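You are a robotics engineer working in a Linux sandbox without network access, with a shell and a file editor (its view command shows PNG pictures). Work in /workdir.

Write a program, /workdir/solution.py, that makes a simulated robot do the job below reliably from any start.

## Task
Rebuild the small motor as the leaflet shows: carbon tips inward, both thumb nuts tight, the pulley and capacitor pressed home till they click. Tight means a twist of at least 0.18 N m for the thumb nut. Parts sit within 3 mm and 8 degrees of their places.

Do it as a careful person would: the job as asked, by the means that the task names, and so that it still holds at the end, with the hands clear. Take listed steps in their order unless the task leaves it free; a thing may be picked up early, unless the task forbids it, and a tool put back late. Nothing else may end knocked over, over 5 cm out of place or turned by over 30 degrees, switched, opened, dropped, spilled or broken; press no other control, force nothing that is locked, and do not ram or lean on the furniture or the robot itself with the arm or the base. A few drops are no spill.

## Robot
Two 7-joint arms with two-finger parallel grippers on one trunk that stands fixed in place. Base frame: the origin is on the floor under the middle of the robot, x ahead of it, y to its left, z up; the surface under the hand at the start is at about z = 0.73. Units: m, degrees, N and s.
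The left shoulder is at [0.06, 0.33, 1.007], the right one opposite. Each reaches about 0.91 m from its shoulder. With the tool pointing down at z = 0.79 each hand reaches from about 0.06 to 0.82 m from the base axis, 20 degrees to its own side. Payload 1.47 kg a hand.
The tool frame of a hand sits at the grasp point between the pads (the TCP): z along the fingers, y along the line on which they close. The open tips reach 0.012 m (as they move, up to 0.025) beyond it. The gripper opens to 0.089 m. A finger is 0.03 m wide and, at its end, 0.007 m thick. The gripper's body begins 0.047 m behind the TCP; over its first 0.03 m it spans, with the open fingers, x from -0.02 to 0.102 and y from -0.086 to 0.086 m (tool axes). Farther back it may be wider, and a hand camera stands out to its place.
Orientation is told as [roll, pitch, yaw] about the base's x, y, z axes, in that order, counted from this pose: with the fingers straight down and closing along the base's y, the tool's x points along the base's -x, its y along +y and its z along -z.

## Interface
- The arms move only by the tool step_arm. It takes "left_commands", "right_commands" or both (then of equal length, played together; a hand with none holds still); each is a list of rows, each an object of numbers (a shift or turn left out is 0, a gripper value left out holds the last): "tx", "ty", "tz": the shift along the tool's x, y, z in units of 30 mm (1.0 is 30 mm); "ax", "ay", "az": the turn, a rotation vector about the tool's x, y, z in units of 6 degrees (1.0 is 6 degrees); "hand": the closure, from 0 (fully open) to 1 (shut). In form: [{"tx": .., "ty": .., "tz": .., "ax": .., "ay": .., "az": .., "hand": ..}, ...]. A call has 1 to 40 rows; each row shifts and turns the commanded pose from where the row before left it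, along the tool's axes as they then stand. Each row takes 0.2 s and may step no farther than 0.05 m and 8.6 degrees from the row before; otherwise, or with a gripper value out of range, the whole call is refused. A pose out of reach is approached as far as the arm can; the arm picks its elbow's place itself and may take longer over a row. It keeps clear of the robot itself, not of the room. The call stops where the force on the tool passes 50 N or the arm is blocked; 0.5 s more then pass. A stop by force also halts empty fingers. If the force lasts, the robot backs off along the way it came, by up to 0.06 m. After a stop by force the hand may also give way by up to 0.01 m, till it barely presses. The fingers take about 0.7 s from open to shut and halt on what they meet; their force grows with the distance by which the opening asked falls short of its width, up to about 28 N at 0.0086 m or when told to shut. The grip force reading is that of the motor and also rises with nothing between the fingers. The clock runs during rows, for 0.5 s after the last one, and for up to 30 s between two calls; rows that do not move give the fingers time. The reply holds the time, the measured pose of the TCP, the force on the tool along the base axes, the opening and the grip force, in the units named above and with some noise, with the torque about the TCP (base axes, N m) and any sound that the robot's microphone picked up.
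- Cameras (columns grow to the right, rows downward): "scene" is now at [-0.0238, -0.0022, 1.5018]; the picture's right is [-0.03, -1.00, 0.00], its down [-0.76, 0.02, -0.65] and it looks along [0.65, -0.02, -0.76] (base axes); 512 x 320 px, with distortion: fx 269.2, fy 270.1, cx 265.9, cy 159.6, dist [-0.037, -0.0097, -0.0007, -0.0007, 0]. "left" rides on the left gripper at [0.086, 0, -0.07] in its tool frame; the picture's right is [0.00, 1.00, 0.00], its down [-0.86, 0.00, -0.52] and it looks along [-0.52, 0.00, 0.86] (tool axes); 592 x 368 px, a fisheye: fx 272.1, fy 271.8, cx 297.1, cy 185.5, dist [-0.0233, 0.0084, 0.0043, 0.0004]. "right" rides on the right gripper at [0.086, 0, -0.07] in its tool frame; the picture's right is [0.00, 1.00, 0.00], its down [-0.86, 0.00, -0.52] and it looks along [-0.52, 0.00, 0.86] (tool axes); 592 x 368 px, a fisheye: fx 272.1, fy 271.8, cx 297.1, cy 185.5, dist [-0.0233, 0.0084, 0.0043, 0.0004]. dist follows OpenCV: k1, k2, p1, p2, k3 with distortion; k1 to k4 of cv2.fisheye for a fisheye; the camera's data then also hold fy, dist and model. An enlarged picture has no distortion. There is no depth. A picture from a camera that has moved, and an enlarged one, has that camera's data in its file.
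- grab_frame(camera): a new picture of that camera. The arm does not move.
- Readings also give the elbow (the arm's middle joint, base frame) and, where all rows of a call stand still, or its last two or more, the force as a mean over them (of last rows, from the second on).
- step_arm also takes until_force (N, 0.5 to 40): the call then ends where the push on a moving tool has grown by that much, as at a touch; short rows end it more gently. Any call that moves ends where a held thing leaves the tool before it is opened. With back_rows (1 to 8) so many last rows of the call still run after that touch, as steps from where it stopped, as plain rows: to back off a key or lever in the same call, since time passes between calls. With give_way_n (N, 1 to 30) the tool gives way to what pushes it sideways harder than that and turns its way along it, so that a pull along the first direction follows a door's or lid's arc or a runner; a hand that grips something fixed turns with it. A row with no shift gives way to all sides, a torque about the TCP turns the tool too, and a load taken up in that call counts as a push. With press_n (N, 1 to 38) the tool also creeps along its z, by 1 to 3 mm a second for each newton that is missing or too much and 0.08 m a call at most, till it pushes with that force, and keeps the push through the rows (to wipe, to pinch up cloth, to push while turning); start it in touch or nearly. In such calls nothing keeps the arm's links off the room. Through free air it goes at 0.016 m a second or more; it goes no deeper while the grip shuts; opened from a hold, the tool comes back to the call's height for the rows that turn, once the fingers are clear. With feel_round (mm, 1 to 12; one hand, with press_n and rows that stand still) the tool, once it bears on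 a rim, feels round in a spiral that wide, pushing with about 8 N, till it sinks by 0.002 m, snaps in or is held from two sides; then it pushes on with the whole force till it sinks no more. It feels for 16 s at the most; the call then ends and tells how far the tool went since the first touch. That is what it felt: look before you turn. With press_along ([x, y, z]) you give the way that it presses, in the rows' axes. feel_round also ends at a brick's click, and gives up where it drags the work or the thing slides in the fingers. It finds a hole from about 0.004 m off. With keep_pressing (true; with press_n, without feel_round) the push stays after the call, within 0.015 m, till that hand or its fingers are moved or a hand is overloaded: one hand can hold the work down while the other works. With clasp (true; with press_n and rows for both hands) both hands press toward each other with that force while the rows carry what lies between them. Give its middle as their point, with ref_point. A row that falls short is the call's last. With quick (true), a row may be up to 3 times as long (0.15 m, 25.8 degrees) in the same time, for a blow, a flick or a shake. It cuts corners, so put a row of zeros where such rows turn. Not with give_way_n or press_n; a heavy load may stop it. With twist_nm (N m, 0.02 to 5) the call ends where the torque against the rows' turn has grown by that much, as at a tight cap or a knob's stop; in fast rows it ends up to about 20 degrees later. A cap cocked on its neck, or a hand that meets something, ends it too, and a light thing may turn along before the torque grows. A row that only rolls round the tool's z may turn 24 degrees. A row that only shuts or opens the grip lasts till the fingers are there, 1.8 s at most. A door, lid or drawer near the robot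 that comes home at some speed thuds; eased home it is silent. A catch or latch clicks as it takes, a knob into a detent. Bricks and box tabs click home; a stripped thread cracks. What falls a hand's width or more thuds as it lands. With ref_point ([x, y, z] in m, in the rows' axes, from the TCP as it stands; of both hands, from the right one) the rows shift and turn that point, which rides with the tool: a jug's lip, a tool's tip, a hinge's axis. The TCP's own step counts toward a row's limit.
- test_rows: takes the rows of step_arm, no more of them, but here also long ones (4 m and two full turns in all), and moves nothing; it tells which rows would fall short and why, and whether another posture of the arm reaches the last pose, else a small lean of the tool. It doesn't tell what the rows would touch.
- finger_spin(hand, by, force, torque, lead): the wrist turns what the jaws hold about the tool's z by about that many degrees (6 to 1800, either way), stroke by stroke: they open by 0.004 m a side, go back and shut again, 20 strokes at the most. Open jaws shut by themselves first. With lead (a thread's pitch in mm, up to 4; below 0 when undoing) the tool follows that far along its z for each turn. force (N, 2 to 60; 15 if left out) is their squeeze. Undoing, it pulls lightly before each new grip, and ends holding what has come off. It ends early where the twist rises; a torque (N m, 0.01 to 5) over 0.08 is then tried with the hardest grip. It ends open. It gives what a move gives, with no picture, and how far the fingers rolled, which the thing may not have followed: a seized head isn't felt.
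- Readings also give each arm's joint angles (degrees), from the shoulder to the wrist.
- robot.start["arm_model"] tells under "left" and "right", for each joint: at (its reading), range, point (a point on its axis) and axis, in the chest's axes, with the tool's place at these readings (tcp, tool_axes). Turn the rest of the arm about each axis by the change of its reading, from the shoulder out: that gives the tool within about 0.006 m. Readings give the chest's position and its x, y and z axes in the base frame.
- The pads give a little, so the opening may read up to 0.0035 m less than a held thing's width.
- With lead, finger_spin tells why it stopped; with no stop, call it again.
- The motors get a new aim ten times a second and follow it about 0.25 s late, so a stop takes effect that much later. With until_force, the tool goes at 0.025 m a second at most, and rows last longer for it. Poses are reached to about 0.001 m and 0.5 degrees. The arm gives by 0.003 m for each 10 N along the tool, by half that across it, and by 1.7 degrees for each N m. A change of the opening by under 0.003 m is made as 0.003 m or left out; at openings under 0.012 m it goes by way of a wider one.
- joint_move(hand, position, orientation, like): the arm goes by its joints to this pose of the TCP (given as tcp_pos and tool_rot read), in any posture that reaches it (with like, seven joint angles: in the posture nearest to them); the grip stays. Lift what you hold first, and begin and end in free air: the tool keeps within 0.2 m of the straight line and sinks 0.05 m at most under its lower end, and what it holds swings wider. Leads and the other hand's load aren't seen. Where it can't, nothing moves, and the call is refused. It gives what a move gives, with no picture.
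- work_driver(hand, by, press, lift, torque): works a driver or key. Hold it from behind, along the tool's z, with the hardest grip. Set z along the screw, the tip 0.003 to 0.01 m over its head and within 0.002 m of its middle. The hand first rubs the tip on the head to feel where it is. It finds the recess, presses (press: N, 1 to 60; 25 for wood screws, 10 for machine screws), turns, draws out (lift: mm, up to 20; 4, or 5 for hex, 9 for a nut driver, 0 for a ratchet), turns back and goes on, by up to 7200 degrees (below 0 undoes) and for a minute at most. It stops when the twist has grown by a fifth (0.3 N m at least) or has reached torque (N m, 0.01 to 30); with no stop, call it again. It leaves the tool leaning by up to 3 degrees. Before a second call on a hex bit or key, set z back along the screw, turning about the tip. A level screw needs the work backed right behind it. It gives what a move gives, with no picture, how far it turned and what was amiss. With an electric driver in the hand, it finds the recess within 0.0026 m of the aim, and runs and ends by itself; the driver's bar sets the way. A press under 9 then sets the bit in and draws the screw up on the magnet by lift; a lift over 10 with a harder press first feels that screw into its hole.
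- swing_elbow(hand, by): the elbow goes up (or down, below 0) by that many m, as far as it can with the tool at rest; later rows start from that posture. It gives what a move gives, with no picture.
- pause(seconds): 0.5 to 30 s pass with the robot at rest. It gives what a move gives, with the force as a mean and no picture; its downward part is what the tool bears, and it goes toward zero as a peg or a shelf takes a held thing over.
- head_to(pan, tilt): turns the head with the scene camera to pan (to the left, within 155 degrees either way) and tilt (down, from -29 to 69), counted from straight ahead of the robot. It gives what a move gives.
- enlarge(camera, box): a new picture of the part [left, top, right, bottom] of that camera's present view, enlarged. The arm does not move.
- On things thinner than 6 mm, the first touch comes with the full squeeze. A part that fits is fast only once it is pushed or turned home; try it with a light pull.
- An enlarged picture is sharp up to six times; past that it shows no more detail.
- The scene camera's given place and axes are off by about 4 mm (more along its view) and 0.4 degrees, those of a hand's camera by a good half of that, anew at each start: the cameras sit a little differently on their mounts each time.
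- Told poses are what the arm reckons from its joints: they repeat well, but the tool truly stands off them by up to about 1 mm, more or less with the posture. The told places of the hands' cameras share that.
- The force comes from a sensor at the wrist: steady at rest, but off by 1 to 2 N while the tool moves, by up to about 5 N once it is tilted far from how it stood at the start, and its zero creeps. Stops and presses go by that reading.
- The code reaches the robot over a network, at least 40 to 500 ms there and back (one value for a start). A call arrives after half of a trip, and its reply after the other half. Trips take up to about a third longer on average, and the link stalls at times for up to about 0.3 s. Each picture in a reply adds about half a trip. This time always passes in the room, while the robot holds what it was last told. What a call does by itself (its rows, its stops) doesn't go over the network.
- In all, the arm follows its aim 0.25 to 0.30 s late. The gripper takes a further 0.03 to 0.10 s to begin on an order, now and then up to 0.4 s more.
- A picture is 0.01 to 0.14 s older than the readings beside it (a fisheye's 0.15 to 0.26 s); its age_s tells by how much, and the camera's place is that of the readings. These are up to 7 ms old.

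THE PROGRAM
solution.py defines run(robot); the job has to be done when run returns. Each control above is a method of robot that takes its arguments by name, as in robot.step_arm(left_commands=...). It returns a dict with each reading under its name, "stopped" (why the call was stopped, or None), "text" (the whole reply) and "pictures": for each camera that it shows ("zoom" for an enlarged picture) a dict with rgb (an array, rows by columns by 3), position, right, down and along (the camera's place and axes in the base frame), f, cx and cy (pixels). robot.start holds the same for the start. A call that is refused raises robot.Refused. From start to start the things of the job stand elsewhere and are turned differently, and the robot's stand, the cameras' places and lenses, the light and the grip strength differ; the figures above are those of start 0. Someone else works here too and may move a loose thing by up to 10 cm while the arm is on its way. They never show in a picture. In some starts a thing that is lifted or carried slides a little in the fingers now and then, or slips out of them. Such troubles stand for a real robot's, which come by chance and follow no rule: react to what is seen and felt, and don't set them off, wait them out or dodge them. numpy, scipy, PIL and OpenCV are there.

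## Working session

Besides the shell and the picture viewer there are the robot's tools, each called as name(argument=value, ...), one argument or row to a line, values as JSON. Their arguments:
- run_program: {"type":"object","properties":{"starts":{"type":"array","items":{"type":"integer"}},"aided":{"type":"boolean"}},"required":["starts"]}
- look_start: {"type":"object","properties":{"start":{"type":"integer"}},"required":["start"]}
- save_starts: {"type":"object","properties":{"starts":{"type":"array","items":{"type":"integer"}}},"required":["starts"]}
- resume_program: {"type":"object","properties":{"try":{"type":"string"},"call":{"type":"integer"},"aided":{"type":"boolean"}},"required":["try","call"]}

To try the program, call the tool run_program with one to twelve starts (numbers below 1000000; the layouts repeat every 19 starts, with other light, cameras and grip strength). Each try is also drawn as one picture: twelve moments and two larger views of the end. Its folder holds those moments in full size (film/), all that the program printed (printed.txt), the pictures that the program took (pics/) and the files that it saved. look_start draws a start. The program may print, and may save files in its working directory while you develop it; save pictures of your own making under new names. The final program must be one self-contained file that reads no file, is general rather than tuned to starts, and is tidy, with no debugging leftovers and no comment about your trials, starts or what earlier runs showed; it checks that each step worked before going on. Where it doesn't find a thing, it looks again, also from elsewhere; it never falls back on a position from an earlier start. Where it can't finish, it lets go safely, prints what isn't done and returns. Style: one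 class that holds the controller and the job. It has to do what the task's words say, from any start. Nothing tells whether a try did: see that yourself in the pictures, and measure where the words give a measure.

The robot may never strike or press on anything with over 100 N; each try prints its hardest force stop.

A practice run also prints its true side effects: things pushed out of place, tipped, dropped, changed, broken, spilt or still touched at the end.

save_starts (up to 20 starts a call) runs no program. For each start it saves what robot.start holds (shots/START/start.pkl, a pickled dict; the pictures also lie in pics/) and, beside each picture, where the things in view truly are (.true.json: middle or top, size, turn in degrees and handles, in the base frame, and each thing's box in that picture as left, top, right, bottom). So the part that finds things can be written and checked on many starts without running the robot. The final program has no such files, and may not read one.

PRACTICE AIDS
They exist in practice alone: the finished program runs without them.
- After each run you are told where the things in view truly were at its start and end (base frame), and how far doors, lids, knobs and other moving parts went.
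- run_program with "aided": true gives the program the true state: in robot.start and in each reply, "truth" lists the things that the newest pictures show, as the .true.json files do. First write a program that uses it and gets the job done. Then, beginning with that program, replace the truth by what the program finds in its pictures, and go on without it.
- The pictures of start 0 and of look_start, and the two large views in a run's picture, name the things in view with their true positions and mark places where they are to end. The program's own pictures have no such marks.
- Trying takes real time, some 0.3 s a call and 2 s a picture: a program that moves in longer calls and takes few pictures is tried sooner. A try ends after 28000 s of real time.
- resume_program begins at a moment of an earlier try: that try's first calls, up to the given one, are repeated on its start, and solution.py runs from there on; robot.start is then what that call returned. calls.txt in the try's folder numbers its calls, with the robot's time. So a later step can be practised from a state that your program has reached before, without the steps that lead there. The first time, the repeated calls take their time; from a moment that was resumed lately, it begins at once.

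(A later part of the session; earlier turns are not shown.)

```bash
cd /workdir; ls; ls dev; wc -l dev/[a-g]_*.py
```

```text
__pycache__
dev
dev_ctx10
dev_ctx11
dev_ctx4
dev_ctx5
dev_ctx6
dev_ctx8
dev_ctx9
pics
runs
shots
solution.py
start0
M0.pkl
a_geom.py
b_shapes.py
c_vision.py
d_parts.py
dims.py
dims2.py
ds.py
dv.py
e_find.py
ed.py
f_plan.py
g_job.py
lg.sh
lib0.py
mk.py
models_p.py
mont.py
off.py
rect.py
show.py
tr.py
tru.py
tt.py
x_sab.py
x_thr.py
x_wash.py
x_wash2.py
z_dev.py
    78 dev/a_geom.py
   169 dev/b_shapes.py
   227 dev/c_vision.py
   161 dev/d_parts.py
   344 dev/e_find.py
   315 dev/f_plan.py
   865 dev/g_job.py
  2159 total
```

```bash
cd /workdir; sed -n 1,420p dev/g_job.py
```

```text
# ---------------------------------------------------------------- the job

SAFE = TABLE + 172          # the hand and its load travel above this height
SHAFT_TOP = 142.0
PROBES = ((0, 0), (1.4, 0), (-1.4, 0), (0, 1.2), (0, -1.2), (2.7, 0), (-2.7, 0), (0, 0))   # where to try a part that balks
SETBACKS = (RuntimeError, ValueError, IndexError, cv2.error)
MOST_SETBACKS = 9           # in one step
SURE = 0.68                 # the score above which a find is taken for true


def step(kind, at, gates, drop=0.0, yaw=0, entered=2.5, slacks=(2.2,), fastening=None):
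    """A part's place on the base, and the heights at which it may meet something on its way down.

    It may fall by drop, it has found its way once it is less than entered above its seat, and the pads leave it by a slack."""
    return SimpleNamespace(kind=kind, local=pose(at, turn(Z, yaw)), gates=[gate - at[2] for gate in gates], drop=drop,
                           entered=entered, slacks=slacks, fastening=fastening)


LEAFLET = [
    step("bearing", (0, 0, 0), (4,), 3.2),
    step("plate", (0, 0, 16), (STUD_TOP,), 3),
    *(step("holder", (0, y, 21), (25,), yaw=yaw, entered=2.0, slacks=(6, 2.2)) for y, yaw in ((30.3, 180), (-30.3, 0))),
    *(step("sleeve", (*stud, 21), (STUD_TOP,), 6, entered=4) for stud in STUDS),
    step("stator", (0, 0, 40), (STUD_TOP - 11,), 3),
    step("rotor", (0, 0, 1), (25, 16, 9)),
    *(step("sleeve", (*stud, 75), (STUD_TOP,), 6, entered=4) for stud in STUDS),
    step("fan", (0, 0, 90.3), (SHAFT_TOP,), 3, entered=4),
    step("bracket", (0, 0, 105), (STUD_TOP,), 3),
    *(step("washer", (*stud, 113), (STUD_TOP,), 7) for stud in STUDS),
    step("bearing", (0, 0, 113), (SHAFT_TOP, 118), 4),
    *(step("nut", (*stud, 115), (STUD_TOP,), entered=8.6, fastening="thread") for stud in STUDS),
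    step("capacitor", (*CLIP, 0), (9,), entered=12, fastening="click"),
    step("pulley", (0, 0, 125.5), (SHAFT_TOP,), entered=9, fastening="click"),
]
KINDS = [place.kind for place in LEAFLET]


def thing(kind, T, score=1.0):
    return SimpleNamespace(kind=kind, shape=SHAPES[kind], T=T, score=score, information=belief(8, 15), detours=None)


def middle_of(item):
    return carry(item.T, item.shape.middle)


def on_table(T):
    """The base's pose T, made level and as high as it is on the table."""
    return pose((*T[:2, 3], BASE_TOP), aligning(T[:3, 2], Z) @ T[:3, :3])


def solids_of(things):
    return np.concatenate([NO_SOLIDS] + [planes_at(item.T, item.shape.planes) for item in things])


class MotorBuilder:
    """Finds the parts with the cameras and puts the motor together; a RuntimeError stands for a setback."""

    def __init__(self, robot):
        self.robot = robot
        self.lenses = {name: {key: value for key, value in picture.items() if key != "rgb"}
                       for name, picture in robot.start["pictures"].items()}
        self.casts = {name: colour_cast(picture["rgb"]) for name, picture in robot.start["pictures"].items()}
        chest = 1000 * np.array(robot.start["chest position"])
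        self.arms = {name: SimpleNamespace(name=name, side=side, shoulder=chest + (60, 330 * side, 0), mount=np.eye(4),
                                           berth=np.array([330.0, 580 * side, 1010]), opening=WIDEST, load=None, parked=False)
                     for name, side in (("left", 1), ("right", -1))}
        self.read(robot.start)
        for arm in self.arms.values():
            arm.aim = arm.tool
        self.head_mount = np.eye(4)
        self.fixtures, self.loose, self.built = {}, [], []
        self.prepared, self.clicked = False, False
        self.setbacks, self.misses, self.doubts = 0, [], []

    @property
    def base(self):
        return self.fixtures["base"]

    def things(self, but=None):
        return [item for item in (*self.fixtures.values(), *self.loose, *self.built) if item is not but]

    def to_do(self):
        """The places that are still empty, in the leaflet's order."""
        filled = lambda place, item: norm(carry(item.local, item.shape.middle) - carry(place.local, item.shape.middle)) < 8
        return [place for place in LEAFLET if not any(item.kind == place.kind and filled(place, item) for item in self.built)]

    # ------------------------------------------------------------ moving

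    def read(self, reply):
        for name, arm in self.arms.items():
            if name + "_tcp_pos" in reply:
                R = Rotation.from_euler("xyz", reply[name + "_tool_rot"], degrees=True).as_matrix() @ FINGERS_DOWN
                arm.tool = pose(1000 * np.array(reply[name + "_tcp_pos"]), R)
                arm.force, arm.torque = np.array(reply[name + "_force"]), np.array(reply[name + "_torque"])
                arm.width, arm.joints = 1000 * reply[name + "_grip_width"], reply[name + "_joint angles"]

    def call(self, control, **arguments):
        try:
            reply = getattr(self.robot, control)(**arguments)
        except self.robot.Refused as refusal:
            raise RuntimeError(f"{control} was refused: {refusal}") from refusal
        self.read(reply)
        self.clicked |= "snap" in reply["text"]
        return reply

    def drive(self, arm, poses, **options):
        """Take the tool through the poses, one a row; gives the last reply."""
        arm.parked = False
        for first in range(0, len(poses), 40):
            some = poses[first:first + 40]
            reply = self.call("step_arm", **{arm.name + "_commands": rows_through([arm.aim] + some, arm.opening)}, **options)
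            if reply["stopped"] or "out of reach" in reply["text"]:
                arm.aim = arm.tool
                break
            arm.aim = some[-1]
        return reply

    def glide(self, arm, goal, stride=40, still=0):
        """Go straight to the goal, through free air."""
        if not self.follow(arm, between(arm.aim, goal, stride), still):
            raise RuntimeError(f"the {arm.name} hand does not reach where it should")

    def follow(self, arm, poses, still):
        """Pass through the poses in free air, and after still rows learn from where the tool rests; whether it gets there."""
        stopped = self.drive(arm, poses + poses[-1:] * still)["stopped"]
        if stopped:
            raise RuntimeError(f"the {arm.name} hand was stopped: {stopped}")
        arrived = arm.aim is not arm.tool
        if arrived and still:
            arm.aim = nudged(arm.aim, 0.6 * difference(arm.tool, arm.aim))
        return arrived

    def settle_at(self, arm, goal, tolerance=0.4):
        """Go to the goal, and correct for where the tool truly comes to rest."""
        for _ in range(3):
            self.glide(arm, goal, 15, still=1)
            if norm(difference(arm.tool, goal)[:3] * (1, 1, 0.5)) < tolerance:
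                break

    def grip(self, arm, opening):
        arm.opening = float(np.clip(opening, 0, WIDEST))
        self.drive(arm, [arm.aim])

    def raised(self, arm, tools):
        """These poses, each as much higher as the hand, its load and the wrist need to travel safely."""
        skyline = height_map(self.things(), (600, 0), 800, SAFE, (15, 60), 5.0)
        points = np.vstack(gripper_points(round(arm.opening)))
        if arm.load:
            points = np.vstack([points, carry(arm.load.grip, arm.load.shape.skin)])
        x, y, z = posture(arm.shoulder, tools)[0].T
        rises = np.maximum(sunk(skyline, tools, points), height_at(skyline, x, y, 1) + 50 - z)
        return [shifted(tool, max(rise, 0) * Z) for tool, rise in zip(tools, rises)]

    def travel(self, arm, goal, still=2):
        """Go to the goal, once the other hand is out of the way; an arm that gets twisted comes anew, by its joints."""
        for other in self.arms.values():
            if other is not arm and not other.parked:
                self.park(other)
        for again, detour in enumerate((carry(self.base.T, (-150 * arm.side, -70, 260)), arm.berth)):
            if self.cross(arm, goal, still) and (not twisted(arm.joints) or again and arm.load and arm.joints[1] < 60):
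                return
            self.rest_at(arm, detour)
            self.swing(arm, within_reach(arm.shoulder, shifted(self.raised(arm, goal[None])[0], 55 * Z)))
        if not self.cross(arm, goal, still):
            raise RuntimeError(f"the {arm.name} hand does not reach where it should")

    def cross(self, arm, goal, still):
        """Go straight up, across above everything, and straight down to the goal; whether the hand gets there."""
        start = arm.aim
        if norm(difference(goal, start)[:2]) < 3 and norm(difference(goal, start)[3:]) < 0.05:
            return self.follow(arm, between(start, goal, 40), still)
        first, last = (posture(arm.shoulder, tool)[2] for tool in (start, goal))
        first += 360 * round((arm.side * arm.joints[6] - first) / 360)
        count = int(max(norm(goal[:3, 3] - start[:3, 3]) / 40, (abs(last - first) + angle_between(start[:3, 2], goal[:3, 2])) / 7)) + 1
        blends = [(1 - s) * start + s * goal for s in np.linspace(0, 1, count + 1)]
        way = [tool_at(arm.shoulder, T[:3, 3], unit(T[:3, 2]), roll) for T, roll in zip(blends, np.linspace(first, last, count + 1))]
        way = self.raised(arm, np.array(way))
        heights = np.array([T[2, 3] for T in way])
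        arch = np.minimum(np.maximum.accumulate(heights), np.maximum.accumulate(heights[::-1])[::-1])
        way = [shifted(T, rise * Z) for T, rise in zip(way, arch - heights)]
        poses = [start]
        for corner in (*way, goal):
            for T in between(poses[-1], corner, 45, 8.3):
                poses += between(poses[-1], within_reach(arm.shoulder, T), 48, 8.4)
        return self.follow(arm, poses[1:], still)

    def swing(self, arm, goal):
        """Go to the goal by the joints, into the easy posture, unless there is no such way."""
        angles = Rotation.from_matrix(goal[:3, :3] @ FINGERS_DOWN).as_euler("xyz", degrees=True)
        with contextlib.suppress(RuntimeError):
            reply = self.call("joint_move", hand=arm.name, position=(goal[:3, 3] / 1000).tolist(), orientation=angles.tolist(),
                              like=easy_joints(arm.shoulder, goal))
            arm.aim = arm.tool if reply["stopped"] else goal

    def rest_at(self, arm, position):
        """Bring the hand to a place high above everything, fingers down, and straighten the arm out there."""
        goal = within_reach(arm.shoulder, tool_at(arm.shoulder, position, -Z, 0))
        if not self.cross(arm, goal, still=0) or abs(arm.joints[2]) > 20 or abs(arm.joints[4]) > 40:
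            self.swing(arm, goal)

    def park(self, arm):
        """Bring the hand to its own side, out of the other's way and out of the head's view."""
        self.rest_at(arm, arm.berth)
        arm.parked = True

    # ------------------------------------------------------------ looking

    def zoom(self, camera, box, mount):
        reply = self.call("enlarge", camera=camera, box=[int(side) for side in box])
        return read_view(reply["pictures"]["zoom"], mount, self.casts[camera])

    def look(self, arm, points):
        """A sharp view of these points from the hand's camera."""
        pixels = np.array([raw_pixel(self.lenses[arm.name], arm.tool @ CAMERA, point) for point in points])
        pixels = np.clip(pixels, 0, (592, 368))
        size = min(max(np.ptp(pixels, axis=0).max() + 16, 100), 368)
        corner = np.clip((pixels.min(0) + pixels.max(0) - size) / 2, 0, (592 - size, 368 - size))
        view = self.zoom(arm.name, [*corner, *(corner + size)], arm.mount)
        view.fingers = view.blockers = finger_planes(arm.tool, arm.width)
        return view

    def close_up(self, arm, item, margin):
        points = carry(item.T, thinned(item.shape.skin, 80))
        return self.look(arm, points + margin * unit(points - middle_of(item)))

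    def seeing(self, view, item, *more):
        """The view, aware of what stands between the camera and this thing."""
        near = [other for other in (*self.things(item), *more) if other is not item and "board" not in other.kind
                and norm(middle_of(other) - middle_of(item)) < other.shape.radius + item.shape.radius + 100]
        return SimpleNamespace(**{**vars(view), "blockers": np.concatenate([view.fingers, solids_of(near)])})

    def viewpoint(self, arm, point, yaw, lean, aside=0.0):
        """A safe pose from which the camera faces the point, or looks past it; the yaw counts from the arm's direction."""
        R = tool_frame(np.degrees(np.arctan2(*(point - arm.shoulder)[1::-1])) + 180 + yaw, lean)
        camera = pose(R=R) @ CAMERA
        tool = pose(point - camera[:3, 3] + aside * R[:, 1], R)
        rise = self.raised(arm, tool[None])[0][2, 3] - tool[2, 3]
        tool = shifted(tool, camera[:3, 2] * min(rise, 290) / camera[2, 2])
        return self.raised(arm, within_reach(arm.shoulder, tool)[None])[0]

    def slanting_viewpoint(self, arm, part, next_tool):
        """A pose from which the part shows well, on the slant, and otherwise than from the tool's next pose."""
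        middle, points = middle_of(part), carry(part.T, thinned(part.shape.skin, 60))
        others = solids_of([item for item in self.things(part) if not same_place(part.shape, part.T, item.shape, item.T, Z)])
        yaw, next_eye = posture(arm.shoulder, next_tool)[2], carry(next_tool, CAMERA[:3, 3]) + 45 * Z

        def drawbacks(choice):
            tool = self.viewpoint(arm, middle, choice[0], 31, choice[1])
            eye = carry(tool, CAMERA[:3, 3])
            crossing = max(0, -arm.side * tool[1, 3] - 150) / 50
            alike = max(0, 45 - angle_between(eye - middle, next_eye - middle)) / 12
            return (6 * hidden(points, eye, others, 1.0).mean() + abs(angle_between(eye - middle, Z) - 36) / 12 + crossing + alike
                    + abs(choice[0] - yaw) / 120 + min(strain(arm.shoulder, shifted(tool, (arm.shoulder - middle) / 500)), 20) / 2)

        yaws = np.clip(yaw, -60, 60) + np.array([0, -50, 50])
        turned, aside = sorted(itertools.product(yaws, (-210, 210)), key=drawbacks)[self.setbacks // 2 % 3]
        return self.viewpoint(arm, middle, turned, 31, aside)

    def find_fixtures(self):
        """Find the boards, the base and the leaflet from the head, turning it further if they don't show."""
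        for pan, tilt in ((0, 52), (0, 42), (20, 52), (-20, 52), (0, 62)):
            self.call("head_to", pan=pan, tilt=tilt)
            view = self.zoom("scene", (0, 0, 512, 320), self.head_mount)
            found = find_fixtures(view, TABLE)
            if found and min(score for score, _ in found.values()) > 0.5:
                self.fixtures = {name: thing(name, T) for name, (_, T) in found.items()}
                self.table, self.head = table_outline(view, TABLE), view
                return
        raise RuntimeError("the motor's base and the boards are not to be seen")

    def calibrate_hand(self, arm):
        """Learn how the hand's camera truly sits, and where the base is, from several views of the base."""
        base, sightings = self.base, []
        measure = lambda T, view: ("base", view, sharp_fit(base.shape, T, [view], belief(8, 1.5, 3), reaches=(5, 3, 2, 1.2, 0.7)))
        for yaw, lean in ((0, 31), (90, 20), (45, -5), (-45, 45), (-90, 10)):
            self.travel(arm, self.viewpoint(arm, carry(base.T, 40 * Z), yaw * arm.side, lean))
            view = self.look(arm, carry(base.T, base.shape.skin[::20] * (1.15 if sightings else 1.5)))
            spread = 12 if any(fit.support > 0.4 for _, _, fit in sightings) else 45
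            rotations = [turn(Z, a) @ base.T[:3, :3] for a in range(-6, 7, 2)]
            sightings.append(measure(match_templates(base.shape, view, middle_of(base), BASE_TOP - 12, spread, rotations, 1)[0], view))
            base.T = on_table(max((fit for _, _, fit in sightings), key=lambda fit: fit.support).T)
        for _ in range(2):
            least = max(0.4, 0.8 * np.median([fit.support for _, _, fit in sightings]))
            clear = [sighting for sighting in sightings if sighting[2].support > least]
            if len(clear) < 3:
                raise RuntimeError(f"the {arm.name} camera does not make out the base")
            arm.mount, poses = calibrate(clear, {"base": (on_table(base.T), belief((10, 10, 0.3), 0.15, 3))})
            base.T = poses["base"]
            for _, view, _ in sightings:
                view.T = view.told @ arm.mount
            sightings = [measure(base.T, view) for _, view, _ in sightings]

    def survey(self):
        """Sharp views from the head that cover the table, with both hands out of the way."""
        for arm in self.arms.values():
            if not arm.parked:
                self.park(arm)
        corners = carry(self.base.T, list(itertools.product((-600, 600), (-235, 280), (0, 60))))
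        pixels = np.array([raw_pixel(self.lenses["scene"], self.head.T, corner) for corner in corners])
        low, high = np.maximum(pixels.min(0), 0), np.minimum(pixels.max(0), (512, 320))
        size = np.array([176, 110])
        counts = np.ceil((high - low - 30) / (size - 30)).astype(int)
        corners = itertools.product(*(np.linspace(a, max(a, b), n) for a, b, n in zip(low, high - size, counts)))
        return [self.zoom("scene", (*corner, *(corner + size)), self.head_mount) for corner in corners]

    def calibrate_head(self, views):
        """Learn how the head's camera truly sits from the base, whose place the hands have measured, and the boards."""
        found, sightings = find_fixtures(self.head, TABLE), []
        for name, view in itertools.product(("base", "left board", "right board"), views):
            T = found[name][1]
            if in_frame(view, project(view, T[:3, 3])[0], 50):
                sightings.append((name, view, sharp_fit(SHAPES[name], T, [view], belief(15, 1.5, 3), reaches=(6, 4, 2.5, 1.5))))
        priors = {name: (self.fixtures[name].T, belief((30, 30, 0.3), 0.05, 5)) for name in ("left board", "right board")}
        self.head_mount, poses = calibrate([s for s in sightings if s[2].support > 0.3], {**priors, "base": (self.base.T, belief(0.4, 0.1))})
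        for view in (*views, self.head):
            view.T = view.told @ self.head_mount
        self.table = table_outline(self.head, TABLE)
        self.fixtures["leaflet"].T = find_fixtures(self.head, TABLE)["leaflet"][1]
        for name in priors:
            self.fixtures[name].T = poses[name]

    def level_at(self, points):
        """The height of the table or the board under the points."""
        boards = [self.fixtures[name].T for name in ("left board", "right board")]
        over = [(np.abs(carry(inverse(T), points)[..., :2]) < (129, 139)).all(-1) for T in boards]
        return np.select(over, [T[2, 3] for T in boards], TABLE)[()]

    def headroom(self, shape, T):
        """By how much the shape is clear of what it may lie on: the table, a board, its rails, a peg's shoulder or the motor."""
        points = carry(T, shape.skin)
        ground = self.level_at(points)
        for item in (*self.fixtures.values(), *self.built):
            for planes, corners in zip(planes_at(item.T, item.shape.planes), item.shape.corners):
                top, sides = carry(item.T, corners)[:, 2].max(), planes[np.abs(planes[:, 2]) < 0.5]
                if top < points[:, 2].min() + 9.5 and np.ptp(corners[:, :2], axis=0).max() > 9:
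                    under = (sides[:, 3] - at_height(points[:, :2], top) @ sides[:, :3].T).min(1) > 1.8
                    ground = np.where(under, np.maximum(ground, top), ground)
        return np.min(points[:, 2] - ground)

    def grounded(self, shape, T, way, snap=0.0):
        """T slid along the way till the shape is on what it lies on, if it is in that or less than snap above it."""
        gap = self.headroom(shape, T)
        return shifted(T, -gap * np.clip(way / way[2], -1.5, 1.5)) if gap < snap else T

    def find_parts(self, views, kinds, level_at, least=0.5, where=None):
        """Add to the loose parts those of these kinds that the views show; level_at gives the ground's height, where sifts places."""
        eye, screens = views[0].T[:3, 3], solids_of([self.fixtures["leaflet"], *self.built])
        close = eye[2] < self.head.T[2, 3] - 200
        allowed = where or (lambda point: within(self.table, point) > 5 and not hidden(np.array([point]), eye, screens, 3)[0])
        finds = [(thing(kind, T, score), view) for kind in kinds for view in views for score, T in
                 find_kind(SHAPES[kind], SHAPES[kind].rests if close else SHAPES[kind].usual, view, level_at, allowed)]
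        self.adopt([part for part, _ in finds], eye, least)
        sure = [part for part in self.loose + self.built if part.score > SURE]
        for kind in filter(self.lacking, kinds):
            doubtful = [(part, view) for part, view in sorted(finds, key=lambda find: -find[0].score) if part.kind == kind
                        and not any(same_place(part.shape, part.T, other.shape, other.T, eye) for other in sure)]
            self.adopt([thing(kind, T, score - 0.05) for part, view in doubtful[:6]
                        for score, T in find_leaning(part.shape, part.T, view)], eye, least)

    def adopt(self, found, eye, least):
        """Keep the best of the loose parts and these finds, as many of a kind as the motor has, and each thing once."""
        for part in found:
            part.T = self.grounded(part.shape, part.T, eye - middle_of(part), -2.5)
            part.score -= sum(doubt for kind, point, doubt in self.doubts if kind == part.kind and norm(middle_of(part) - point) < 20)
        found, self.loose = [part for part in found if part.score > least] + self.loose, []
        for part in sorted(found, key=lambda part: -part.score):
            known = self.loose + self.built
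            wanted = sum(other.kind == part.kind for other in known) < KINDS.count(part.kind)
            if wanted and not any(same_place(part.shape, part.T, other.shape, other.T, eye) for other in known):
                self.loose.append(part)

    def lacking(self, kind):
        """Whether a part of this kind is neither built in nor surely seen."""
        return sum(part.kind == kind and part.score > SURE for part in self.loose + self.built) < KINDS.count(kind)

    def nearer_arm(self, point):
        return min(self.arms.values(), key=lambda arm: norm(arm.shoulder - point))

    def search_motor(self, place):
        """Look from both sides for a part that has come to lie in its place, askew on it, or on the base."""
        part = thing(place.kind, self.base.T @ place.local)
        for arm in self.arms.values():
            self.travel(arm, self.slanting_viewpoint(arm, part, tool_at(arm.shoulder, middle_of(part), -Z, 0)))
            view = self.seeing(self.register(arm), part)
            part.local, part.T = place.local, self.base.T @ place.local
            if not place.fastening and sits_at(part.shape, part.T, [view]) and self.seated(arm, part):
                return self.enter(part)
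            fit = locate(part.shape, shifted(part.T, 3 * Z), view, 15)
            if fit and fit.score > 0.95 and not any(item.kind == part.kind and norm(middle_of(item) - carry(fit.T, part.shape.middle)) < 12
                                                    for item in self.built):
                return self.loose.append(thing(place.kind, fit.T, fit.score))
            for level in {self.base.T[2, 3], part.T[2, 3]}:
                self.find_parts([view], [place.kind], lambda point: level, 0.8, self.on_motor)
            if not self.lacking(place.kind):
                return

    def search_table(self, kind):
        """Look for a missing part all over the table, with the hands' cameras."""
        for aside, back in itertools.product((0, -260, -520, 260, 520), (-100, 130)):
            if not self.lacking(kind):
                return
            point = carry(self.base.T, (aside, back, 0))
            arm = self.nearer_arm(point)
            self.travel(arm, self.viewpoint(arm, point, 0, 31))
            view = self.look(arm, point + at_height(circle_points(220, n=8), 0))
            self.find_parts([view], [kind], self.level_at, SURE)

    def note(self, part, fit, view, afresh=False):
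        """Take a fit into what is known of a loose part: afresh, that is only about how high it lies."""
        shape, centre = part.shape, pose(part.shape.middle)
        if afresh:
            before, known = shifted(fit.T, (foot(shape, part.T) + 3 - foot(shape, fit.T)) * Z), belief((50, 50, 4), 30)
        else:
            before, known = part.T, loosened(part.information, np.linalg.inv(belief(0.5, 0.4)))
        T, part.information = merged(fit.T @ centre, trusted(shape, fit, view, 0.03 if afresh else 0.012), before @ centre, known)
        T = T @ inverse(centre)
        level = levelled(shape, T)
        if not self.on_motor(middle_of(part)):
            T = self.grounded(shape, level, np.linalg.inv(part.information)[:3, 2], 3.5 * (level is not T))
        part.T, part.score = T, fit.score
```

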